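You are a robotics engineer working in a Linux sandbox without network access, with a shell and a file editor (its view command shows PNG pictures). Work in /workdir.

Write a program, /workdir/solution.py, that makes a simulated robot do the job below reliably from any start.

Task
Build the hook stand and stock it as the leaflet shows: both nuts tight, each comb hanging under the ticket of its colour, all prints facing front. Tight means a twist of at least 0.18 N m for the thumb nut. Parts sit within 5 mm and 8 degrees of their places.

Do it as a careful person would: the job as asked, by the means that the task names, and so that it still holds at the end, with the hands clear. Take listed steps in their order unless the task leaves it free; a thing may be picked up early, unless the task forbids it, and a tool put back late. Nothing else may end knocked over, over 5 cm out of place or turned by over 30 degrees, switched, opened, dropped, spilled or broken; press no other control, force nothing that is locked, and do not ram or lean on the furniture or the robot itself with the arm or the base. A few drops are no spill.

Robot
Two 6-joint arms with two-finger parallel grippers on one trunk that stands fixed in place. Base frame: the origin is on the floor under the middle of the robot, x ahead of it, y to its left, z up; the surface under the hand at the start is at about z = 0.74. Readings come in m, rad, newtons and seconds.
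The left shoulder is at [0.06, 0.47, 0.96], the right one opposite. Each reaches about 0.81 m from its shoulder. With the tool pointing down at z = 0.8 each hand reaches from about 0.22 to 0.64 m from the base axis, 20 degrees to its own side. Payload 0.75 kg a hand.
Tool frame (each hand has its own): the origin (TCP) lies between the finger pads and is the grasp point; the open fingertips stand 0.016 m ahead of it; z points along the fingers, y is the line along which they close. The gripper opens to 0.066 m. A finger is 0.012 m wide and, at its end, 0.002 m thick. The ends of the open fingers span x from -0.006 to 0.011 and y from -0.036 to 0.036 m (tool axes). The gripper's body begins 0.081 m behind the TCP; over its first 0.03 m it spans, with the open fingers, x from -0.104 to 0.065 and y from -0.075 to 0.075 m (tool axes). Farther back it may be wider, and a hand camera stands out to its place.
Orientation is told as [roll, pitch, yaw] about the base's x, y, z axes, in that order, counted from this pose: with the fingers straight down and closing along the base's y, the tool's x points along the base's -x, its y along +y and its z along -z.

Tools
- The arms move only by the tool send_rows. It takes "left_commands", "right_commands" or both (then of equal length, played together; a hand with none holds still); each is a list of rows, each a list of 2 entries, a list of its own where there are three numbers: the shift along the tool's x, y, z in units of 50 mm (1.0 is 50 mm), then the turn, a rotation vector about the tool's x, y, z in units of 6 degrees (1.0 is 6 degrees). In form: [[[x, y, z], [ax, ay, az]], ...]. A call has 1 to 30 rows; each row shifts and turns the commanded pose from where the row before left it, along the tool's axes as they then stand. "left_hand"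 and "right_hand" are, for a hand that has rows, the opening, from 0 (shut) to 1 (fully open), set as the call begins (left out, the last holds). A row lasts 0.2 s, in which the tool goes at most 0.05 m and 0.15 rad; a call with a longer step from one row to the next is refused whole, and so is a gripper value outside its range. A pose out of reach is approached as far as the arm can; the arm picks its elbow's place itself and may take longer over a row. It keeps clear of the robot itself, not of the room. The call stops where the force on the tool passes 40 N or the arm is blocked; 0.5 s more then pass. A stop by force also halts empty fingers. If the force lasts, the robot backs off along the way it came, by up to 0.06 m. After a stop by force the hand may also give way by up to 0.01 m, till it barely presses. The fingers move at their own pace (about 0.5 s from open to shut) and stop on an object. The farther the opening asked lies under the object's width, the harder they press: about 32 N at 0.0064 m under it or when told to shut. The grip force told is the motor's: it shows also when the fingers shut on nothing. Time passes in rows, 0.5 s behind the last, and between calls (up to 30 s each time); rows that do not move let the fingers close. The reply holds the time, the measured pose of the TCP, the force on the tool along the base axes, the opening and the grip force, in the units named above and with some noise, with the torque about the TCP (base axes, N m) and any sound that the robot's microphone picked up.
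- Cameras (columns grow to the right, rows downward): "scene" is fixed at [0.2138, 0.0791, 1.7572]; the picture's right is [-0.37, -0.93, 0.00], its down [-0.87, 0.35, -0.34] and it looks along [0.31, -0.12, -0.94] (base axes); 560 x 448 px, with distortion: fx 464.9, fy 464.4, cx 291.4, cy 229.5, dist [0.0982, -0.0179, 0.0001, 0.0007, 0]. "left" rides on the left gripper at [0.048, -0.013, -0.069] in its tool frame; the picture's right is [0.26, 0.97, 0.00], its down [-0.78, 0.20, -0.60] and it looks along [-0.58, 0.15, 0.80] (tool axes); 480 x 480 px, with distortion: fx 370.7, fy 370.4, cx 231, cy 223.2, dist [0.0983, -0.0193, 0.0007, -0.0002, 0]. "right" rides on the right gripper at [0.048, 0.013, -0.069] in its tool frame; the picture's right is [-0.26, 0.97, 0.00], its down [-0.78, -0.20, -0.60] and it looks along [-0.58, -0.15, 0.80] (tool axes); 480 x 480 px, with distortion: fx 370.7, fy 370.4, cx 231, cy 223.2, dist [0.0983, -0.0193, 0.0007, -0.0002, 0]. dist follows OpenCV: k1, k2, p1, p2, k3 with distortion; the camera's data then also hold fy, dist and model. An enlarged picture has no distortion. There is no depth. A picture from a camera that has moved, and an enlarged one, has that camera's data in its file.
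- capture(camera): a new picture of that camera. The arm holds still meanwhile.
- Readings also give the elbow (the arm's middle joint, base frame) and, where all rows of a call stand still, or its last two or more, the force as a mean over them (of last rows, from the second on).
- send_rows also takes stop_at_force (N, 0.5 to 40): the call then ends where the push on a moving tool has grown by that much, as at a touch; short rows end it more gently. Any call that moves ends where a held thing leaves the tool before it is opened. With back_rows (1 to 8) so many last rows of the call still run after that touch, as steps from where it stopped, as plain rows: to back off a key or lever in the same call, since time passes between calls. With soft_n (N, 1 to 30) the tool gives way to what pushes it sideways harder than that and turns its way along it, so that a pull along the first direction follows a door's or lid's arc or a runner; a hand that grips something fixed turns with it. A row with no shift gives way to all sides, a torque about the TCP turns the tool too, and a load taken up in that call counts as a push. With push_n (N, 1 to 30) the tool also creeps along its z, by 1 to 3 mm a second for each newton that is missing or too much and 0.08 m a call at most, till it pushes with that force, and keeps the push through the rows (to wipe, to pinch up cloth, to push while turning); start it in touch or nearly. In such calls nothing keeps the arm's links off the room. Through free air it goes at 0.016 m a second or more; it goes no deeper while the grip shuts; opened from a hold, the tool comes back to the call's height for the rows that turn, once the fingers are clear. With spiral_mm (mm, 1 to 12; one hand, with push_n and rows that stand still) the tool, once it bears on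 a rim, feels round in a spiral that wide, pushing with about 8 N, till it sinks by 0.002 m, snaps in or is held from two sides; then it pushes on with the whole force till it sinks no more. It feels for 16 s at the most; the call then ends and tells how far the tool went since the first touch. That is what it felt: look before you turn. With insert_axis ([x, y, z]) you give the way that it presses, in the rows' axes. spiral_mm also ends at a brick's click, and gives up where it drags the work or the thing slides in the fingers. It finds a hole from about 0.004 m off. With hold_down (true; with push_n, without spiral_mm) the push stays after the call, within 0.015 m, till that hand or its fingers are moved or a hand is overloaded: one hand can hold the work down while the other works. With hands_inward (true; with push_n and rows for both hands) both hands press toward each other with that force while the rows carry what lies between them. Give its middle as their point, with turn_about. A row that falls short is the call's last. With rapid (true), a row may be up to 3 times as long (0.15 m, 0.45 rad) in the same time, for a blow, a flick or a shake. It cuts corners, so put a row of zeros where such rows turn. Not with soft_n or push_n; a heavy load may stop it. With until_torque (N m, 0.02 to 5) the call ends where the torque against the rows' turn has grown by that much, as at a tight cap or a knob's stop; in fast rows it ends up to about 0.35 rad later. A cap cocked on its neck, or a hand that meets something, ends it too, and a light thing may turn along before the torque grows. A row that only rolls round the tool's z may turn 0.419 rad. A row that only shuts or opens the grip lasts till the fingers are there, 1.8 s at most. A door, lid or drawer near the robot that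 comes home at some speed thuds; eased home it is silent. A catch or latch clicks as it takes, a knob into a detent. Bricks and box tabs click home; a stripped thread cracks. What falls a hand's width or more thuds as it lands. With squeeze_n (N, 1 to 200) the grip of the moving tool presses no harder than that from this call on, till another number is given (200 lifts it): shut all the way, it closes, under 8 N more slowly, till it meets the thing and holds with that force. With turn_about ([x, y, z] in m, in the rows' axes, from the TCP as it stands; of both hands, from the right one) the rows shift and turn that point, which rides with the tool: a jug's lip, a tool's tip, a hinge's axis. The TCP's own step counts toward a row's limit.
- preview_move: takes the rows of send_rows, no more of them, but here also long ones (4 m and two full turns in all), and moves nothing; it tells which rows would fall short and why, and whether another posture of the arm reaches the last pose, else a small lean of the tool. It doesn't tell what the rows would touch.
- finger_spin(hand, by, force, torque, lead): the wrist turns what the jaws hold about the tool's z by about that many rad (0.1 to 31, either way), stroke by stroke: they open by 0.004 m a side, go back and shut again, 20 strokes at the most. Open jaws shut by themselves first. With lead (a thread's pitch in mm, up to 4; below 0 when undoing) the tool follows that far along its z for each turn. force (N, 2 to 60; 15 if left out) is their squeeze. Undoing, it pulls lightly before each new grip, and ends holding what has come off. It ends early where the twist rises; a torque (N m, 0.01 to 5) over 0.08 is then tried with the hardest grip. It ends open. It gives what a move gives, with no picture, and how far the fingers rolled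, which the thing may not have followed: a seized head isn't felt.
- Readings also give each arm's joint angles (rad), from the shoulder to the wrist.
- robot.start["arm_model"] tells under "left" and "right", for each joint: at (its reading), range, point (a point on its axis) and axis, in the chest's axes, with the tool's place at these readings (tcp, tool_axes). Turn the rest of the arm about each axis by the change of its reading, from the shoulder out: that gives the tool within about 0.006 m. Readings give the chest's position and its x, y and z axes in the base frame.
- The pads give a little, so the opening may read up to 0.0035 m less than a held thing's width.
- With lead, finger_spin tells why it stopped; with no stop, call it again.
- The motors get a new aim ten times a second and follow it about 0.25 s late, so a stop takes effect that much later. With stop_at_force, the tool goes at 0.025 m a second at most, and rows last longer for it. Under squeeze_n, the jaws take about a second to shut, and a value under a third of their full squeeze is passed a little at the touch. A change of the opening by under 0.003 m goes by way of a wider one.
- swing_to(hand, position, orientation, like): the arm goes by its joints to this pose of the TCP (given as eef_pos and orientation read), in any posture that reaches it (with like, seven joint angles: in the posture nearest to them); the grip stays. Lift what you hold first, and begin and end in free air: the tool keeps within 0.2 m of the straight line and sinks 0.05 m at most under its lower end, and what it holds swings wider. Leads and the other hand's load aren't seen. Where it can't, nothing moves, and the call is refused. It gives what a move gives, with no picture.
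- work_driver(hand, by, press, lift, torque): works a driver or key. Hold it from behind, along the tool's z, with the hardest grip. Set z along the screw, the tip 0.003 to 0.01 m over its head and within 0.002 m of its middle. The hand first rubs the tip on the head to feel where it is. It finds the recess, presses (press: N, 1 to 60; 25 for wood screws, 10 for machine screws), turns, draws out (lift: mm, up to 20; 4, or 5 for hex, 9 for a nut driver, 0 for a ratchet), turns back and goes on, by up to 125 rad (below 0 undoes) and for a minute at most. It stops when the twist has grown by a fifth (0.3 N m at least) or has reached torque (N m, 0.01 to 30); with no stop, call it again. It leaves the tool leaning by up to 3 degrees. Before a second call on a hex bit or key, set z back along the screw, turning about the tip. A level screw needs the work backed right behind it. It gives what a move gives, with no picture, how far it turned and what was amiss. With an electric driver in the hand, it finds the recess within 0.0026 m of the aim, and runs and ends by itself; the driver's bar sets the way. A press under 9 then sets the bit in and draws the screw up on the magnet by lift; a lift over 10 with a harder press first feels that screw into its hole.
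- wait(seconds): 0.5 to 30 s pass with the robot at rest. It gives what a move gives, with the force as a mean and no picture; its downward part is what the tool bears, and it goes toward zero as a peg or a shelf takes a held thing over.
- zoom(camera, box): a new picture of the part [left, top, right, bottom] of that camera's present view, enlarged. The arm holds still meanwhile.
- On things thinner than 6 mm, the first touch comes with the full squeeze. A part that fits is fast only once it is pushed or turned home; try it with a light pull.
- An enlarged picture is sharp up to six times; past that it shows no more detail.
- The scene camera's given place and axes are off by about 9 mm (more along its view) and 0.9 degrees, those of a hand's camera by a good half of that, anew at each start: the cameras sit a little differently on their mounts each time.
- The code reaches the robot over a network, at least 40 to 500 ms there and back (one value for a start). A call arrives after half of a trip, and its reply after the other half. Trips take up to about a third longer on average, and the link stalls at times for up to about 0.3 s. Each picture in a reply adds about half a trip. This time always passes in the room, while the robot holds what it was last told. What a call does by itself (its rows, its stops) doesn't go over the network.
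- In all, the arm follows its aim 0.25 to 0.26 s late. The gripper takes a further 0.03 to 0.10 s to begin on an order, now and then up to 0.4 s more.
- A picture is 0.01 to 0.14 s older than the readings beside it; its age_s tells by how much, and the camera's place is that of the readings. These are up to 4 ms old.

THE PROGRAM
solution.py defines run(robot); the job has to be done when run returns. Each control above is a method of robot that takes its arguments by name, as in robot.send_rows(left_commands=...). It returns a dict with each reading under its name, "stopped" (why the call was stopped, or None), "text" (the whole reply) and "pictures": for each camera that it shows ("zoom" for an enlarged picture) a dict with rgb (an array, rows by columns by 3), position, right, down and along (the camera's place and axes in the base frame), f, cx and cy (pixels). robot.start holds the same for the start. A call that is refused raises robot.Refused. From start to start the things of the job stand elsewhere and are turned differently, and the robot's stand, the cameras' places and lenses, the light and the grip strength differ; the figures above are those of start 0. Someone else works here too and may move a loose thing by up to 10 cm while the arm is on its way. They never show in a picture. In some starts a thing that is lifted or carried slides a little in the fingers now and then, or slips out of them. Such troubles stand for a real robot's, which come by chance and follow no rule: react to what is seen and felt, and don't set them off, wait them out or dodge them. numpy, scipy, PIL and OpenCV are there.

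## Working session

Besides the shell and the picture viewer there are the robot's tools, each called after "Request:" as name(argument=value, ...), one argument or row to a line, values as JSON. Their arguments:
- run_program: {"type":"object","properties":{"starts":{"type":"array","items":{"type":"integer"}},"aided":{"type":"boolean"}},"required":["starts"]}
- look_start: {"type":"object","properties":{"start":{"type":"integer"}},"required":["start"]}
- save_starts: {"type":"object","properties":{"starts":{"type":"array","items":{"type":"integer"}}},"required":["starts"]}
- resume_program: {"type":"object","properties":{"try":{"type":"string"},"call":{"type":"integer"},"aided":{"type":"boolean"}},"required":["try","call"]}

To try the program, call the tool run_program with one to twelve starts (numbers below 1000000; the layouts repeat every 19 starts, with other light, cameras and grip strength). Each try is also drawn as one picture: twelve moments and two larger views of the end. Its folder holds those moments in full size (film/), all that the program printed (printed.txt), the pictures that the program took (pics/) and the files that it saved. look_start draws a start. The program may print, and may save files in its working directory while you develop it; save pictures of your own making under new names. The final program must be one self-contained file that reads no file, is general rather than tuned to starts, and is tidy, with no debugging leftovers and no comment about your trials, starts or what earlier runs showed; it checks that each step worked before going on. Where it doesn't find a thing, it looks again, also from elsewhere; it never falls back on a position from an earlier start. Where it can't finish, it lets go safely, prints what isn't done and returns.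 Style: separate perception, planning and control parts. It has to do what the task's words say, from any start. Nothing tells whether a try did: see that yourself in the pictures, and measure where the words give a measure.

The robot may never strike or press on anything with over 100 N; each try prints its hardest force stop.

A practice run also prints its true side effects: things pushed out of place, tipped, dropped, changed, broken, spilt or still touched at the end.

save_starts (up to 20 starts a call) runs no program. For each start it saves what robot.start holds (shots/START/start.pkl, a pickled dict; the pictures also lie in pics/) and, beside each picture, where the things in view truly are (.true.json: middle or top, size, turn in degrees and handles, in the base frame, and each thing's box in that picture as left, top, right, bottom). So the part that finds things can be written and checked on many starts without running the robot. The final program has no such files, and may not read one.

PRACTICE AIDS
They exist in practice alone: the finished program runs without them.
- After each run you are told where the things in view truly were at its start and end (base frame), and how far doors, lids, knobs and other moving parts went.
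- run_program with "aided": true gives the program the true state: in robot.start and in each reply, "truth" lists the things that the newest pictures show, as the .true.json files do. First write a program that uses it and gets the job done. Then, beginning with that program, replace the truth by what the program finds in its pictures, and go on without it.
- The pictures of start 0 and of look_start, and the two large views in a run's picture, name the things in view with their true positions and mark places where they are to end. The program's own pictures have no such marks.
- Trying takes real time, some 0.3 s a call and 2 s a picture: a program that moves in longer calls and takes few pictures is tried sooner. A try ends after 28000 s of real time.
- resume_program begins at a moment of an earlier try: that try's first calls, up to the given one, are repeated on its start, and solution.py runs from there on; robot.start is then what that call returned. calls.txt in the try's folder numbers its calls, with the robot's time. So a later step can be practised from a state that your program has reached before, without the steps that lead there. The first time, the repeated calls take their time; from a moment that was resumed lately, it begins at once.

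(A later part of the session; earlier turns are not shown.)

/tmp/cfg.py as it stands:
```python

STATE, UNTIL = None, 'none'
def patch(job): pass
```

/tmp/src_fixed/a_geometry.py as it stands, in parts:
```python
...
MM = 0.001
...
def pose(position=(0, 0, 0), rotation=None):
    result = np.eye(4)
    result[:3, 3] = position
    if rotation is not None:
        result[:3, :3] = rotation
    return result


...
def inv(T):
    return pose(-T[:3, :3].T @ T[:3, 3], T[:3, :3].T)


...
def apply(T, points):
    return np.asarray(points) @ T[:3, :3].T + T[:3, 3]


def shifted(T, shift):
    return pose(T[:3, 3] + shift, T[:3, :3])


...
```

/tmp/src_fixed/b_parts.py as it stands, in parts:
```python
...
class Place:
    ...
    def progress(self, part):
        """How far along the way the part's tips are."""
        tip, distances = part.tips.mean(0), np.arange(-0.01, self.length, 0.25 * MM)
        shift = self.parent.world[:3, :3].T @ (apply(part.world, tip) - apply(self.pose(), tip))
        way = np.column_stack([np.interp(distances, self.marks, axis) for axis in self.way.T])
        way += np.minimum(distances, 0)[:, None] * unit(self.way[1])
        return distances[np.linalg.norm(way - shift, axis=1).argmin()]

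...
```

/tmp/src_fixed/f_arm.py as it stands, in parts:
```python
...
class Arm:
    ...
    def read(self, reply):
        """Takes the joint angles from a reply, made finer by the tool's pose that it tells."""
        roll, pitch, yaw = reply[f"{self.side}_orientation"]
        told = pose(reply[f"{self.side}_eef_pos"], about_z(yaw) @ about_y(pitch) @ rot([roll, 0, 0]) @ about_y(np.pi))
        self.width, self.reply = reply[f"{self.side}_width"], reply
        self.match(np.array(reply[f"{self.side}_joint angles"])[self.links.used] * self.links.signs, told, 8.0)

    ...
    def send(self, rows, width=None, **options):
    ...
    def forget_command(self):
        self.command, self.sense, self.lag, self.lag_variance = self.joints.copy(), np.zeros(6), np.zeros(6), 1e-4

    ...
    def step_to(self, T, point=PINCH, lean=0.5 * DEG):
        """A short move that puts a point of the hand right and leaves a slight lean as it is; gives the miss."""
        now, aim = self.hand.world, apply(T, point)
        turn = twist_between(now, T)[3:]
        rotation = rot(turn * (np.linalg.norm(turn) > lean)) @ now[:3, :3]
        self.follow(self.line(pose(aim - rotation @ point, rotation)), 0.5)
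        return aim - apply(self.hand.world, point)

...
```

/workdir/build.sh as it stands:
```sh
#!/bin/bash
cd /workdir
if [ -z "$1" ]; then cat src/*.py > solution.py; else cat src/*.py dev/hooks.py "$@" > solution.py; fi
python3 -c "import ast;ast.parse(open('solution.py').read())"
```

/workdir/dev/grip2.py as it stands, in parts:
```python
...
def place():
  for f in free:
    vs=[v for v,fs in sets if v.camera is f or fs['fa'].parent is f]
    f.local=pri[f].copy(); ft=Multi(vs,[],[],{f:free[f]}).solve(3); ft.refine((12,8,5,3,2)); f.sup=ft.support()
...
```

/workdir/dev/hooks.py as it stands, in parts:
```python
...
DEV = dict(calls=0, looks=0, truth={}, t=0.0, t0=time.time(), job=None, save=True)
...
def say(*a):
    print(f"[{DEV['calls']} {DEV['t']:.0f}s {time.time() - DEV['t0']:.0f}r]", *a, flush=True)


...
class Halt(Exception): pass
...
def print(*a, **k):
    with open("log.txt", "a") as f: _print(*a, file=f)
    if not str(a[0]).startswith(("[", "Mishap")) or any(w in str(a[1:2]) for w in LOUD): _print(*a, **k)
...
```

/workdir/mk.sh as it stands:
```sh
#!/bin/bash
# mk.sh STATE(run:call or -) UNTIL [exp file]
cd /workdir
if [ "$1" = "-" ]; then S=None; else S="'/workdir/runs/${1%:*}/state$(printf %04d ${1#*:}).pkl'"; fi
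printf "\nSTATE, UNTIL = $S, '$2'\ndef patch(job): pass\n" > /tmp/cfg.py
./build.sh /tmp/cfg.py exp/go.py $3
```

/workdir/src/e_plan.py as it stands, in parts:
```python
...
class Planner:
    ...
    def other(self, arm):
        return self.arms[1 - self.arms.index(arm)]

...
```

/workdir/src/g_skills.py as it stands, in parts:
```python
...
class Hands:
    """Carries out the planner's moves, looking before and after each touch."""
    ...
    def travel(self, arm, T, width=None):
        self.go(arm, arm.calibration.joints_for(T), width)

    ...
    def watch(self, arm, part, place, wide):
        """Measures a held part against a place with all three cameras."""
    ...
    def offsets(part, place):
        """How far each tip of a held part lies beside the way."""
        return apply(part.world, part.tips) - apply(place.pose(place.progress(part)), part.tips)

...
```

```bash
cd /workdir; sed -n 556,760p runs/035_start22/log.txt | cut -c1-230 | sed 's/lag \[[^]]*\]//' | grep -v "width\|path"| head -150
```

```text
[541 843s 825r]   lookout [ -96.5 -167.1  240.8] 1.5s
[546 848s 835r]  look80 x1.0 198_zoom:0.57/183 199_zoom:0.72/745 200_right:0.73/737 201_left:0.69/639 | nut:0.81/80 upright:0.71/66 | left hand [ 0.5 -1.  -0.9  0.4 -0.  -0.1]; right hand [-0.7 -2.4 -0.6  0.3  0.1 -0. ]; nut [ 1.8
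[546 848s 835r]   watch: s 25.0 off [ 0.7 -0.5  0.1] turn 2.7 spread [ 2.7  3.8  4.4  6.7  6.6 15.4]
[547 854s 837r]    step err [-1.5 -1.9 -1.7] 0.5d  F [ 14.6 -17.4   4. ] s 22.3 off [-1.3 -2.   0.1]
[548 855s 838r]    step err [-0.6  0.3 -0.2] 0.5d  F [ 14.8 -16.9   2.4] s 19.3 off [-0.6  0.3  0. ]
[549 856s 839r]    step err [ 1.2  0.7 -0.7] 0.4d  F [ 16.4 -17.6   2.7] s 15.8 off [1.1 0.7 0. ]
[550 857s 840r]    step err [ 0.4 -0.   0.7] 0.6d  F [ 8.  -8.4  0.4] s 15.3 off [ 0.6  0.1 -0.1]
[553 857s 845r]  look81 x1.0 202_zoom:0.60/246 203_zoom:0.72/729 204_left:0.65/602 | nut:0.73/85 upright:0.73/46 | left hand [-0.1  0.5 -0.4  0.1  0.   0. ]; right hand [ 0.1 -0.  -0.2  0.   0.   0. ]; nut [-0.3  0.1  0.2 -0.  -0.
[553 857s 845r]   watch: s 15.0 off [ 0.6  0.1 -0. ] turn 0.7 spread [ 2.9  4.2  7.7  6.8  6.6 16.7]
[554 862s 847r]    step err [-0.6 -1.   0.5] 0.2d  F [-11.3  12.3  -2.6] s 12.5 off [-0.5 -1.   0. ]
[555 863s 848r]    step err [ 0.1 -0.4  1.3] 0.2d  F [ 15.  -19.2   4.5] s 10.8 off [ 0.  -0.6  0.1]
[556 864s 849r]    step err [-0.1 -0.2  3.1] 0.4d  F [ 14.4 -16.8   4.5] s 10.8 off [-0.1 -0.3  0.1]
[557 865s 850r]    step err [ 0.2 -0.6  6.1] 0.8d  F [ 13.7 -15.9   6.7] s 10.8 off [ 0.3 -0.6  0.1]
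[558 866s 851r]    step err [ 1.7 -1.1  9.2] 1.3d  F [ 0.5 -0.2 15.2] s 11.0 off [ 1.8 -1.1 -0.1]
[562 867s 857r]  look82 x1.0 205_zoom:0.51/250 206_zoom:0.62/712 207_left:0.58/590 | nut:0.70/77 upright:0.82/45 | left hand [-0.6 -0.2  0.3  0.   0.   0. ]; right hand [-0.1  0.   0.1 -0.  -0.  -0. ]; nut [-0.2  0.1  0.2  0.  -0.
[562 867s 857r]   watch: s 11.3 off [ 0.4 -0.5  0.1] turn 1.8 spread [ 2.7  3.5  7.7  6.8  6.5 17.3]
[563 872s 860r]    step err [-0.6  0.6 -1.1] 0.2d  F [-12.8  15.4  -4.4] s 17.3 off [-0.5  0.5 -0.1]
[567 872s 867r]  look83 x1.0 208_zoom:0.54/217 209_zoom:0.68/706 210_right:0.70/725 211_left:0.67/606 | nut:0.80/81 upright:0.77/54 | left hand [ 0.6 -0.1 -0.5  0.1 -0.  -0. ]; right hand [ 0.1 -0.2 -0.4  0.1 -0.  -0. ]; nut [ 0.2
[567 872s 867r]   watch: s 16.8 off [ 0.6 -0.6  0.1] turn 0.7 spread [ 2.8  3.7  7.6  6.7  6.4 16.8]
[568 877s 869r]    step err [-0.5 -0.3  0.6] 0.2d  F [ 16.6 -18.3   2.9] s 15.0 off [-0.3 -0.4  0.1]
[571 877s 874r]  look84 x1.0 212_zoom:0.56/213 213_zoom:0.67/710 214_left:0.66/609 | nut:0.76/74 upright:0.78/45 | left hand [-0.2  0.1 -0.1  0.   0.  -0. ]; right hand [-0.1  0.2  0.4 -0.   0.   0. ]; nut [ 0.5 -0.1 -0.4  0.1  0.
[571 877s 874r]   watch: s 15.3 off [-0.9 -0.   0.1] turn 0.9 spread [ 2.8  3.7  7.7  6.6  6.5 17. ]
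[572 882s 877r]    step err [ 0.3  0.6 -0.5] 0.3d  F [  9.7 -10.3  -0.4] s 13.8 off [ 0.2  0.6 -0. ]
[573 883s 878r]    step err [ 0.8 -0.3  0.9] 0.3d  F [ 3.4 -3.7  8.9] s 11.5 off [ 0.9 -0.2  0.1]
[574 884s 879r]    step err [ 0.8 -0.6  3.1] 0.6d  F [ 14.2 -16.6   4.3] s 11.8 off [ 1.  -0.5 -0.1]
[575 885s 880r]    step err [ 1.1 -1.2  5.7] 0.9d  F [ 8.6 -9.8 18.6] s 11.5 off [ 1.4 -1.2 -0. ]
[576 886s 881r]    step err [ 1.4 -1.5  9. ] 0.9d  F [ 5.4 -5.8 17.6] s 11.5 off [ 1.5 -1.3 -0. ]
[580 887s 887r]  look85 x1.0 215_zoom:0.57/251 216_zoom:0.66/705 217_left:0.65/572 | nut:0.68/75 upright:0.79/45 | left hand [-0.4  0.5  0.4 -0.1 -0.1  0. ]; right hand [-0.1 -0.3 -0.3  0.  -0.  -0. ]; nut [ 0.3 -0.2 -0.4  0.4  0.
[580 887s 887r]   watch: s 13.0 off [ 0.7 -1.  -0. ] turn 1.0 spread [ 3.1  3.6  8.1  6.5  6.6 17.3]
[581 892s 889r]    step err [ 0.6  0.1 -0.5] 0.1d  F [-12.8  15.3  -4.1] s 19.5 off [ 0.7 -0.1  0. ]
[581 892s 892r]   lookout [-181.3  -66.1  240.8] 1.6s
[586 896s 902r]  look86 x1.0 218_zoom:0.57/214 219_zoom:0.70/826 220_right:0.78/732 221_left:0.67/597 | nut:0.84/85 upright:0.49/110 | left hand [ 0.7 -0.4 -0.   0.1  0.1 -0. ]; right hand [-1.7 -1.   0.7  0.1  0.1 -0. ]; nut [-0.
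[586 896s 902r]   watch: s 19.3 off [ 1.7 -2.3  0. ] turn 1.0 spread [ 3.8  2.2  5.3  5.9  6.6 10. ]
[587 901s 904r]    step err [-1.2 -1.5  0.4] 0.4d  F [ 14.9 -17.6   2.8] s 17.0 off [-1.2 -1.5 -0.1]
[588 902s 905r]    step err [-1.  -0.1  0.2] 0.4d  F [ 13.5 -16.4   1.1] s 14.8 off [-1.  -0.1 -0.1]
[591 902s 911r]  look87 x1.0 222_zoom:0.61/268 223_zoom:0.72/776 224_left:0.65/586 | nut:0.74/79 upright:0.75/85 | left hand [-0.4  0.2  0.2  0.  -0.   0. ]; right hand [-0.3  0.3  0.2 -0.  -0.  -0. ]; nut [ 0.1 -0.  -0.1 -0.1  0.
[591 902s 911r]   watch: s 15.0 off [-1.  -0.5  0. ] turn 0.4 spread [3.  2.4 3.9 6.1 6.7 9.9]
[592 906s 913r]    step err [-0.1  0.3 -1.8] 0.6d  F [-6.2  7.8  0.3] s 12.3 off [-0.3  0.2 -0.1]
[593 907s 914r]    step err [0.1 0.1 2.9] 0.2d  F [ 14.5 -15.8   3.1] s 12.3 off [ 0.1  0.2 -0.1]
[594 908s 915r]    step err [ 0.9 -0.9  6. ] 0.9d  F [  8.9 -10.3   6.2] s 12.3 off [ 1.  -0.8  0. ]
[595 909s 916r]    step err [ 1.2 -1.2  8.7] 1.1d  F [-10.1  11.4  10.3] s 12.0 off [ 1.5 -1.3 -0. ]
[599 910s 922r]  look88 x1.0 225_zoom:0.59/271 226_zoom:0.60/789 227_left:0.58/555 | nut:0.70/78 upright:0.66/67 | left hand [-0.  -0.1  0.3  0.   0.1  0. ]; right hand [-0.4 -0.2  0.  -0.  -0.   0. ]; nut [ 0.2 -0.1 -0.3  0.1  0.
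[599 910s 922r]   watch: s 13.3 off [-0.2 -0.7 -0.1] turn 1.3 spread [ 4.   2.5  7.9  6.3  7.  11.2]
[600 914s 924r]    step err [0.8 1.2 0. ] 0.4d  F [-12.7  15.4  -4.4] s 20.3 off [ 0.8  1.  -0. ]
[604 914s 929r]  look89 x1.0 228_zoom:0.58/227 229_zoom:0.73/797 230_right:0.78/716 231_left:0.68/588 | nut:0.83/84 upright:0.57/87 | left hand [ 0.3 -0.2 -0.7 -0.  -0.  -0.1]; right hand [ 0.4  0.2 -0.1 -0.  -0.   0. ]; nut [-0.2
[604 914s 929r]   watch: s 19.5 off [ 2.3 -0.9  0. ] turn 0.5 spread [4.4 2.4 5.4 5.9 6.6 9.8]
[605 919s 931r]    step err [-0.3 -1.   0.6] 0.2d  F [ 15.3 -17.7   2. ] s 17.3 off [-0.3 -1.  -0.1]
[606 920s 932r]    step err [ 0.  -0.6  2.3] 0.3d  F [ 13.4 -16.6   3. ] s 16.8 off [-0.  -0.8  0. ]
[609 920s 937r]  look90 x1.0 232_zoom:0.58/259 233_zoom:0.72/808 234_left:0.66/577 | nut:0.80/79 upright:0.71/88 | left hand [-0.4  0.3  0.4  0.  -0.   0. ]; right hand [-0.5 -0.2  0.   0.  -0.  -0. ]; nut [-0.2  0.   0.2  0.1 -0.
[609 920s 937r]   watch: s 16.8 off [ 0.7 -0.6 -0. ] turn 0.5 spread [3.  2.5 4.  6.  6.6 9.7]
[610 924s 938r]    step err [0.4 0.7 1.3] 0.2d  F [-7.6  9.2 -1.2] s 17.0 off [0.6 0.5 0.1]
[611 925s 939r]    step err [-0.2 -0.3  2.7] 0.2d  F [-1.6  1.4  3.3] s 16.8 off [-0.1 -0.2 -0.1]
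[612 927s 940r]    step err [-0.5 -0.2  1.9] 0.1d  F [-1.7  2.   0.1] s 12.5 off [-0.5 -0.2  0.1]
[613 928s 941r]    step err [ 1.  -1.4  2.6] 0.4d  F [ 11.6 -13.2  11.6] s 12.3 off [ 0.9 -1.4 -0.1]
[614 929s 942r]    step err [ 0.5 -1.2  6. ] 1.0d  F [ 13.3 -14.6   5.2] s 12.3 off [ 0.6 -1.1  0. ]
[615 930s 943r]    step err [-0.1 -0.1  8.5] 0.9d  F [-9.   8.2  7.9] s 11.8 off [ 0.1 -0.3 -0. ]
[619 931s 949r]  look91 x1.0 235_zoom:0.60/274 236_zoom:0.72/807 237_left:0.64/566 | nut:0.69/79 upright:0.76/86 | left hand [-0.2  0.   0.2  0.  -0.  -0. ]; right hand [ 0.1  0.  -0.2  0.  -0.  -0. ]; nut [ 0.  -0.  -0.  -0.   0.
[619 931s 949r]   watch: s 12.3 off [-0.2 -0.9 -0.1] turn 0.8 spread [ 3.   2.4  4.   6.3  6.8 10.2]
[620 935s 952r]    step err [-0.3 -0.1 -2.7] 0.2d  F [-12.2  14.7  -4.4] s 16.5 off [-0.4 -0.3  0. ]
[620 935s 952r] TROUBLE Trouble('the nut does not go in') ['carry:2735', 'carry:2576', 'deliver:2559', 'insert:2488']
Mishap: the nut does not go in.
[622 936s 955r]  search92 base 0.68 [ 387.1 -100.2  740.    -0.5    0.3] 1.8s
[623 940s 960r]   lookout False 1.7s
[627 940s 967r]  look93 x1.0 239_zoom:0.51/253 240_zoom:0.76/813 241_right:0.78/730 242_left:0.66/621 | nut:0.94/85 upright:0.58/115 | left hand [ 0.6  0.1 -0.1  0.   0.  -0.1]; right hand [ 0.5  0.2  0.5 -0.   0.   0. ]; nut [ 0.
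[627 940s 967r]   watch: s 30.8 off [ 0.8  0.8 -0. ] turn 0.4 spread [3.2 1.9 3.7 5.9 6.4 9.3]
[628 946s 969r]    step err [0.4 0.  2.7] 0.6d  F [ 14.5 -15.8   2.9] s 26.8 off [ 0.6  0.2 -0.1]
[629 948s 970r]    step err [ 0.1  0.1 -1.9] 0.4d  F [ 2.4 -2.1  4.7] s 17.5 off [0.2 0.1 0.1]
[630 949s 971r]    step err [ 0.2  0.3 -0.2] 0.4d  F [ 2.1 -1.6  2.2] s 16.3 off [0.2 0.3 0.1]
[631 950s 971r]    step err [ 0.6 -0.4  1.3] 0.2d  F [ 6.2 -7.3  3.4] s 15.8 off [ 0.7 -0.3  0.1]
[634 950s 976r]  look94 x1.0 243_zoom:0.54/254 244_zoom:0.72/803 245_left:0.66/577 | nut:0.78/80 upright:0.72/84 | left hand [-0.4 -0.4  0.2 -0.  -0.   0. ]; right hand [-0.4 -0.2 -0.2  0.  -0.   0. ]; nut [-0.1 -0.   0.1  0.1 -0.
[634 950s 976r]   watch: s 15.5 off [ 0.3 -1.1 -0.1] turn 0.3 spread [3.  2.5 3.8 6.1 6.6 9.6]
[635 954s 978r]    step err [-0.1 -0.5  0.3] 0.4d  F [  8.8 -11.    0. ] s 14.8 off [-0.1 -0.8  0. ]
[636 954s 978r]    step err [-0.8 -0.4  0.4] 0.4d  F [ 13.  -14.3   2.3] s 12.3 off [-0.8 -0.6 -0.1]
[637 955s 979r]    step err [ 0.6 -0.7  2.8] 0.3d  F [ 12.6 -15.2   7.4] s 12.0 off [ 0.4 -0.8  0.1]
[638 957s 980r]    step err [ 0.6 -0.9  6.1] 0.6d  F [ 13.3 -14.6   5.3] s 12.0 off [ 0.7 -1.1  0.1]
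[639 958s 981r]    step err [ 1.5 -1.6  9.1] 1.2d  F [ 4.  -4.4 18.6] s 12.0 off [ 1.7 -1.8  0.1]
[643 959s 987r]  look95 x1.0 246_zoom:0.51/260 247_zoom:0.58/791 248_left:0.57/555 | nut:0.70/78 upright:0.70/69 | left hand [-0.3  0.2  0.3 -0.   0.   0. ]; right hand [-0.1 -0.   0.1 -0.   0.   0. ]; nut [ 0.1 -0.  -0.1  0.1  0.
[643 959s 987r]   watch: s 12.5 off [ 0.2 -0.6 -0.1] turn 2.1 spread [ 3.8  2.4  8.   6.4  7.  10.9]
[644 963s 989r]    step err [ 0.2  0.1 -1.1] 0.2d  F [-14.3  15.5  -3.8] s 18.5 off [ 0.2 -0.1 -0.1]
[648 963s 997r]  look96 x1.0 249_zoom:0.50/223 250_zoom:0.74/797 251_right:0.78/728 252_left:0.66/581 | nut:0.83/86 upright:0.64/109 | left hand [ 0.8 -0.2 -0.5  0.  -0.  -0. ]; right hand [ 0.7  0.2  0.1  0.   0.1 -0. ]; nut [ 0.
[648 963s 997r]   watch: s 18.3 off [ 2.7 -2.5 -0.1] turn 0.8 spread [3.  2.1 3.7 5.9 6.6 9.5]
[649 968s 999r]    step err [-0.1  0.6  0.3] 0.3d  F [ 15.3 -17.1   2.4] s 16.8 off [-0.1  0.6  0.1]
[650 969s 999r]    step err [-0.5  0.6 -1.3] 0.4d  F [-3.2  4.4  0.5] s 13.3 off [-0.6  0.7 -0. ]
[653 969s 1005r]  look97 x1.0 253_zoom:0.52/258 254_zoom:0.72/782 255_left:0.65/591 | nut:0.72/79 upright:0.74/84 | left hand [-0.3  0.3  0.1 -0.   0.  -0. ]; right hand [-0.2  0.5  0.4 -0.   0.1 -0.1]; nut [ 0.1 -0.1 -0.1  0.2  0
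[653 969s 1005r]   watch: s 13.3 off [-1.   0.1  0.1] turn 0.8 spread [3.1 2.4 3.9 6.1 6.7 9.6]
[654 973s 1006r]    step err [-0.4 -0.8  1.1] 0.1d  F [ 15.  -17.    2.1] s 13.5 off [-0.6 -0.8 -0.1]
[655 974s 1007r]    step err [ 0.1 -0.8  0. ] 0.4d  F [ 5.4 -7.3 -0.6] s 12.5 off [-0.  -0.9  0. ]
[656 975s 1008r]    step err [-0.3 -0.4  1. ] 0.4d  F [ 14.8 -16.3   2.2] s 12.5 off [-0.3 -0.6  0. ]
[657 976s 1009r]    step err [ 0.  -0.7  2.8] 0.8d  F [ 12.2 -15.2   6.6] s 12.3 off [ 0.  -0.8  0.1]
[658 978s 1010r]    step err [ 0.6 -1.4  6.1] 0.8d  F [-11.7  13.7   3.1] s 12.3 off [ 0.7 -1.6  0.1]
[659 979s 1011r]    step err [ 1.7 -2.   9.2] 1.2d  F [ 7.9 -9.8 19.4] s 12.5 off [ 1.8 -2.  -0.1]
[663 980s 1017r]  look98 x1.0 256_zoom:0.56/274 257_zoom:0.65/796 258_left:0.59/551 | nut:0.67/78 upright:0.58/68 | left hand [-0.2 -0.1  0.5  0.   0.   0. ]; right hand [-0.4 -0.5  0.   0.  -0.1  0.1]; nut [ 0.1 -0.   0.   0.   0
[663 980s 1017r]   watch: s 11.0 off [ 0.   0.1 -0. ] turn 1.5 spread [17.   6.2  7.9  6.6  9.7 11.4]
[664 984s 1020r]    step err [ 0.4 -0.  -0.6] 0.1d  F [-12.6  15.7  -4.6] s 17.5 off [ 0.4 -0.  -0.1]
[664 984s 1021r]   lookout [-199.1 -167.2  161. ] 1.5s
[669 988s 1030r]  look99 x1.0 259_zoom:0.53/230 260_zoom:0.73/657 261_right:0.77/597 262_left:0.69/573 | nut:0.82/107 upright:0.59/76 | left hand [ 0.3 -0.5 -0.2  0.  -0.  -0. ]; right hand [-1.2 -1.6  0.6 -0.   0.2  0.1]; nut [-0
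[669 988s 1030r]   watch: s 17.0 off [ 2.4 -2.2  0.1] turn 4.1 spread [ 3.4  3.   3.   5.9  6.4 17.2]
[670 993s 1031r]    step err [ 0.1 -1.8  0.1] 0.5d  F [ 16.  -17.1   2.2] s 14.5 off [ 0.1 -1.8  0.1]
[673 993s 1036r]  look100 x1.0 263_zoom:0.56/276 264_zoom:0.73/645 265_left:0.62/569 | nut:0.74/93 upright:0.56/49 | left hand [-0.   0.7  0.4 -0.1  0.   0.1]; right hand [-0.9 -0.1  0.3 -0.1 -0.  -0. ]; nut [-0.2  0.2  0.3 -0.4 -
[673 993s 1036r]   watch: s 14.0 off [-1.  -2.1 -0. ] turn 0.9 spread [ 4.2  4.   8.   6.5  6.6 17.3]
[674 997s 1038r]    step err [-0.7 -0.1  0.2] 0.2d  F [ 15.7 -18.9   2.1] s 13.3 off [-0.7 -0.1 -0.1]
[675 998s 1039r]    step err [-0.8  0.2 -0.5] 0.3d  F [ 1.  -1.3  3.6] s 9.8 off [-1.   0.2  0. ]
[676 999s 1040r]    step err [ 0.3 -0.1  0.2] 0.2d  F [ 6.1 -6.1 12.8] s 7.0 off [ 0.1 -0.1 -0.1]
[677 1000s 1041r]    step err [ 0.8 -0.4  3.2] 0.3d  F [  9.4 -11.4  12.2] s 7.3 off [ 1.  -0.5 -0.1]
[678 1001s 1042r]    step err [ 0.3 -0.3  6. ] 0.6d  F [ 10.3 -11.2  12.8] s 7.3 off [ 1.3 -0.8 -0.1]
[679 1002s 1043r]    step err [ 1.  -1.   8.6] 1.2d  F [ 7.6 -8.2 22.4] s 6.8 off [ 2.5 -1.8  0. ]
[682 1010s 1049r]   truth upright [430.  62. 837.] 180.0 2 moved 2
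[682 1010s 1049r]   truth hook bar [428. -89. 901.] -91.0 0 moved 4
[682 1010s 1049r]   roll -0.02 -> 2.68 of 2.70 {'until_torque': 0.15} False 0.05
[683 1012s 1051r]   truth upright [428.  64. 837.] 180.0 0 moved 3
[683 1012s 1051r]   truth hook bar [427. -86. 901.] -90.0 0 moved 3
[684 1016s 1052r]   roll 2.69 -> -2.69 of -2.70 {} False -0.01
[685 1017s 1053r]    step err [ 0.2 -1.  -0.2] 0.1d  F [-13.4  15.3  -3. ] 
[687 1025s 1059r]   roll -2.70 -> 2.68 of 2.70 {'until_torque': 0.1} False 0.07
[689 1030s 1062r]   roll 2.69 -> -2.69 of -2.70 {} False 0.01
[690 1031s 1062r]    step err [ 1.  -0.5  0.5] 0.3d  F [ 13.7 -16.1   0.1] 
[692 1038s 1067r]   truth upright [429.  65. 838.] 179.0 1 moved 2
[692 1038s 1067r]   roll -2.68 -> 2.68 of 2.70 {'until_torque': 0.1} False 0.03
[694 1042s 1069r]   roll 2.69 -> -2.70 of -2.70 {} False 0.01
[695 1044s 1070r]    step err [-0.1  0.9 -1.9] 0.5d  F [ 2.9 -2.9  4. ] 
[696 1046s 1071r]   truth upright [428.  64. 837.] 179.0 1 moved 2
[697 1054s 1078r]   roll -2.70 -> 2.68 of 2.70 {'until_torque': 0.1} False 0.0
[699 1059s 1080r]   roll 2.69 -> -2.69 of -2.70 {} False -0.05
[700 1060s 1081r]    step err [-0.7 -0.1  0.7] 0.9d  F [-14.6  16.1  -4.6] 
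[702 1068s 1087r]   roll -2.69 -> 2.68 of 2.70 {'until_torque': 0.1} False 0.01
[704 1072s 1090r]   roll 2.69 -> -2.69 of -2.70 {} False 0.0
[706 1080s 1097r]   roll -2.71 -> 2.68 of 2.70 {'until_torque': 0.1} False 0.05
[708 1085s 1100r]   roll 2.68 -> -2.70 of -2.70 {} False -0.07
[710 1094s 1109r]   roll -2.70 -> 2.68 of 2.70 {'until_torque': 0.1} False 0.02
[712 1099s 1112r]   roll 2.69 -> -2.70 of -2.70 {} False 0.0
[714 1106s 1118r]   truth hook bar [429. -85. 901.] -89.0 0 moved 2
[714 1106s 1118r]   roll -2.71 -> -0.15 of 2.70 {'until_torque': 0.1} True -0.15
[715 1107s 1119r]   truth hook bar [428. -86. 900.] -90.0 0 moved 2
[716 1108s 1119r]   roll -0.15 -> -0.15 of -0.15 {} False 0.01
[717 1109s 1120r]    step err [-0.9  0.6 -3.2] 0.8d  F [ 14.2 -16.8   1.3] 
[718 1110s 1120r]    step err [-0.1 -0.4 -1.1] 0.7d  F [-12.1  13.4  -3.7] 
[720 1114s 1124r]   roll -0.16 -> -0.01 of 0.95 {'until_torque': 0.28} True -0.05
[722 1118s 1126r] CHECKPOINT 722 
[723 1118s 1129r]  search101 base 0.75 [ 386.3 -100.1  740.5   -0.9    0.4] 1.8s
[728 1124s 1135r] CHECKPOINT 728 
[728 1124s 1135r]  route nut 0.65 0.1s
[731 1131s 1140r]  look102 x1.0 271_right:0.80/101 272_zoom:0.76/346 | nut:0.79/42 | right hand [ 1.  -0.5  0.8  0.2  0.1 -0.1]; nut [ 0.1  0.1  0.1 -0.  -0.   4. ]; base [ 0.   0.5 -0.4  0.3 -0.1 -0.1] 0.3s
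[733 1134s 1141r]    step err [-1.4  1.6  0. ] 0.6d  F [2.8 0.1 4.2] 
[734 1135s 1141r]    step err [0.6 1.4 0.5] 0.3d  F [2.9 2.2 4.8] 
[736 1135s 1144r]  look103 x1.0 273_right:0.87/101 274_zoom:0.79/344 | nut:0.79/57 | right hand [-0.1  0.6 -1.6  0.   0.1  0.1]; nut [ 0.6  0.   0.1 -0.  -0.  -0. ]; base [ 0.3 -0.  -0.1  0.1 -0.  -0.1] 0.3s
[737 1138s 1144r]    step err [ 0.2  0.6 -0.5] 0.6d  F [-6.  -2.9  3.4] 
[738 1139s 1145r]    step err [-0.6  0.8  0.5] 0.4d  F [3.9 0.8 3.5] 
[739 1140s 1146r]    step err [-1.5 -0.  -0.8] 0.5d  F [-0.5 -0.5  4.7] 
[743 1150s 1153r]   lookout [-147.7  124.   240.8] 1.5s
[749 1159s 1166r]  look104 x1.0 275_zoom:0.58/361 276_zoom:0.79/853 277_left:0.76/812 278_right:0.71/742 | nut:0.86/99 upright:0.62/84 | left hand [-0.2  1.6  1.2  0.   0.   0. ]; right hand [ 0.  -0.   0.6 -0.2  0.1 -0.1]; nut [ 
```

```bash
cd /workdir; cat exp/go.py; ls exp; grep -l "push_n" runs/*/log.txt runs/*/printed.txt 2>/dev/null | head; for r in runs/03[1-5]*; do python3 - "$r" <<'E'
import sys,re
r=sys.argv[1]
try: L=open(r+'/log.txt').read().splitlines()
except: sys.exit()
out=[];cur=None
for l in L:
    if 'CARRY' in l:
        if cur: out.append(cur)
        cur=[l.split('CARRY ')[1].split(' cost')[0],0] if ' depth 0 ' not in l else None
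    if cur and 'watch:' in l: cur[1]+=1
if cur: out.append(cur)
print(r[5:], ' '.join(f"{n.split()[-2][:3]}{n.split()[-1][0].upper()}{c}" for n,c in out))
E
done
```

```text
def run(robot):
    job = begin(robot, STATE)
    patch(job)
    advance = Job.advance

    def stepping(self):
        if self.surveyed and not self.uncalibrated and not (self.move and self.move.arm.held):
            kind = next(self.open_places(), ['end'])[0]
            if kind == UNTIL and (kind != 'upright' or self.hands.near(self.world.base.world, self.planner.base_goal())): raise Halt()
        if time.time() > DEV.get('stop', 1e99): raise Halt()
        more = advance(self)
        checkpoint()
        return more
    Job.advance = stepping
    try:
        job.work()
        job.leave()
        verdict(job)
    except Halt:
        print('halted at', next(job.open_places(), ['end'])[0], 'call', DEV['calls'])
    except Exception as t:
        print("FAILED", repr(t), [f"{f.name}:{f.lineno}" for f in traceback.extract_tb(t.__traceback__) if f.name not in ("_", "<lambda>")][-5:])
    print("real", round(time.time() - DEV["t0"]), "cpu", round(time.process_time()))
e1.py
e10.py
e11.py
e2.py
e3.py
e4.py
e5.py
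e6.py
e7.py
e8.py
e9.py
fr1.py
fr2.py
go.py
nut1.py
nut2.py
031_start20 uprL2 uprR2 uprL2 panL2 barR2 nutL2 nutL0
031_start24 uprL4 uprL2 uprL5 panL2 barR6 barR0
031_start26 uprL2 uprL2 panL2 barR5 nutL2 nutR2 hooR2 hooR2 hooR2 hooR2 comR2 comR2 comL2 comR2 comR2 comR2 comR2 ticL5 ticR2 ticL2 ticL2 ticL2 sigL2 comR0 comR0 comR2
031_start27 uprL2 uprL2 panL4 barL2 nutL5 nutR2 hooR3 hooL2 hooR2 hooR2 hooR2 comR2 comR2 comR2 comR2 ticL7 ticL2 ticL2 ticL2 sigL2
031_start29 
031_start31 uprR2 uprL4 panL2 barL2 nutL14 nutR5 hooR2 hooL2 hooR2 hooR2 hooR2 comR0 comR2 comR2 comR2 comR2 ticL2 ticL2 ticL2 ticL2 sigL2
035_start21 uprL2 uprL2 panL0 panL0 panL0
035_start22 hooR2 uprL2 uprR2 uprL2 panL2 barR2 nutL20 nutR2 hooR2 hooR2 hooR2 hooR2 comR2 comR2 comR2 comR0 comR2 ticL2 ticR2 ticL5 ticL5 ticL2 sigL2 comR2 ticR2
035_start28 uprL2 uprL2 panL2 barL2 nutL2 nutR2 hooR2 hooL2 hooR2 hooR2 hooR2 comR2 comR2 comR2 comR0 comR2 ticL2 ticL2 ticL2 ticL2 sigL2 sigR5 sigR2
035_start54 
```

```bash
cd /workdir; cat > exp/spi.py <<'E'

def patch(job):
    def insert(self, arm, part, place):
        DEV["place"] = place
        watcher = self.planner.other(arm)
        lookout = self.planner.lookout(watcher, part, place, None)
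        if lookout is not None: self.travel(watcher, lookout, watcher.FULL_WIDTH)
        self.watch(arm, part, place, True)
        point = apply(part.local, part.tips.mean(0))
        def st(tag):
            say(tag, f"s {place.progress(part)*1e3:.1f}", self.offsets(part, place).ravel()*1e3, "cmd-j", (arm.command-arm.joints)*1e3, "F", np.array(arm.reply[arm.side+"_ft_force"]), "T", np.array(arm.reply[arm.side+"_wrist_torque"])*10)
        for k, (off, sp, push) in enumerate([((0.5,-0.7),3,6), ((1.5,0),3,6), ((0,-1.5),3,6), ((-2,-1.5),3,6), ((1,2),4,6), ((1.5,-1.5),4,4), ((0,0),2,6), ((0.5,-0.7),2,10)]):
            off = np.array([*off, 0]) * MM
            for s in (8, 5, 3.5, 2.5, 2):
                arm.step_to(shifted(place.pose(place.depth + s * MM), off) @ inv(part.local), point)
            st("BEFORE")
            t = DEV["t"]; lag, sense, ahead = arm.lag, arm.sense, arm.command - arm.joints
            r = arm.robot.send_rows(**{arm.side + "_commands": [arm.STILL]}, push_n=push, spiral_mm=sp)
            arm.read(r); st(f"AFTER {DEV['t']-t:.1f}s {r['stopped']}")
            arm.read(arm.robot.wait(seconds=1)); st("wait")
            arm.forget_command()
            for i in range(3):
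                arm.send([[[0, 0, -3 / 50], [0, 0, 0]]] + [arm.STILL]); st("up3")
            arm.forget_command()
            for s in np.arange(place.progress(part) + 4 * MM, place.depth + 14 * MM, 4 * MM):
                arm.step_to(place.pose(s) @ inv(part.local), point)
            self.watch(arm, part, place, False)
        raise Halt()
    Hands.insert = insert
E
./mk.sh 035_start22:524 none exp/spi.py
```

```text
(no output)
```

Request:
resume_program(
  try="035_start22",
  call=524,
  aided=true,
)

```text
start 22: the program ran to its end; ended at 1091 s after 170 calls; force stops 0; side effects: hooks nut is still touched; picture: runs/039_start22/film.png
truly, at the start (base frame, m): hook stand base middle [0.602, -0.107, 0.762], turned -90.0 degrees; upright middle [0.655, 0.145, 0.829], turned -90.0 degrees; upright middle [0.655, 0.205, 0.829], turned -90.0 degrees; dotted back panel middle [0.52, 0.28, 0.812], turned 0.0 degrees; hook bar middle [0.454, -0.099, 0.751], turned -92.0 degrees; display hook middle [0.43, -0.287, 0.751], turned 112.0 degrees; green comb middle [0.647, -0.435, 0.801], turned -90.0 degrees; green ticket middle [0.465, 0.14, 0.766], turned -90.0 degrees; display hook middle [0.434, -0.385, 0.779], turned -90.0 degrees; pink comb middle [0.567, -0.355, 0.801], turned -90.0 degrees; pink ticket middle [0.545, 0.14, 0.766], turned -90.0 degrees; display hook middle [0.434, -0.437, 0.779], turned -90.0 degrees; orange comb middle [0.647, -0.355, 0.801], turned -90.0 degrees; orange ticket middle [0.465, 0.21, 0.766], turned -90.0 degrees; display hook middle [0.434, -0.489, 0.779], turned -90.0 degrees; purple comb middle [0.567, -0.435, 0.801], turned -90.0 degrees
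truly, at the end (base frame, m): hook stand base middle [0.379, -0.082, 0.762], turned -87.0 degrees; upright middle [0.414, 0.07, 0.837], turned -177.0 degrees; dotted back panel middle [0.425, -0.08, 0.82], turned -87.0 degrees; hook bar middle [0.422, -0.08, 0.901], turned -87.0 degrees; display hook middle [0.434, -0.334, 0.779], turned -90.0 degrees; green comb middle [0.647, -0.435, 0.801], turned -90.0 degrees; green ticket middle [0.465, 0.14, 0.766], turned -90.0 degrees; display hook middle [0.434, -0.385, 0.779], turned -90.0 degrees; pink comb middle [0.567, -0.355, 0.801], turned -90.0 degrees; pink ticket middle [0.545, 0.14, 0.766], turned -90.0 degrees; display hook middle [0.434, -0.437, 0.779], turned -90.0 degrees; orange comb middle [0.647, -0.355, 0.801], turned -90.0 degrees; orange ticket middle [0.465, 0.21, 0.766], turned -90.0 degrees; display hook middle [0.434, -0.489, 0.779], turned -90.0 degrees; purple comb middle [0.567, -0.435, 0.801], turned -90.0 degrees; purple ticket middle [0.545, 0.21, 0.766], turned -90.0 degrees
halted at nut call 694
real 680 cpu 24
```

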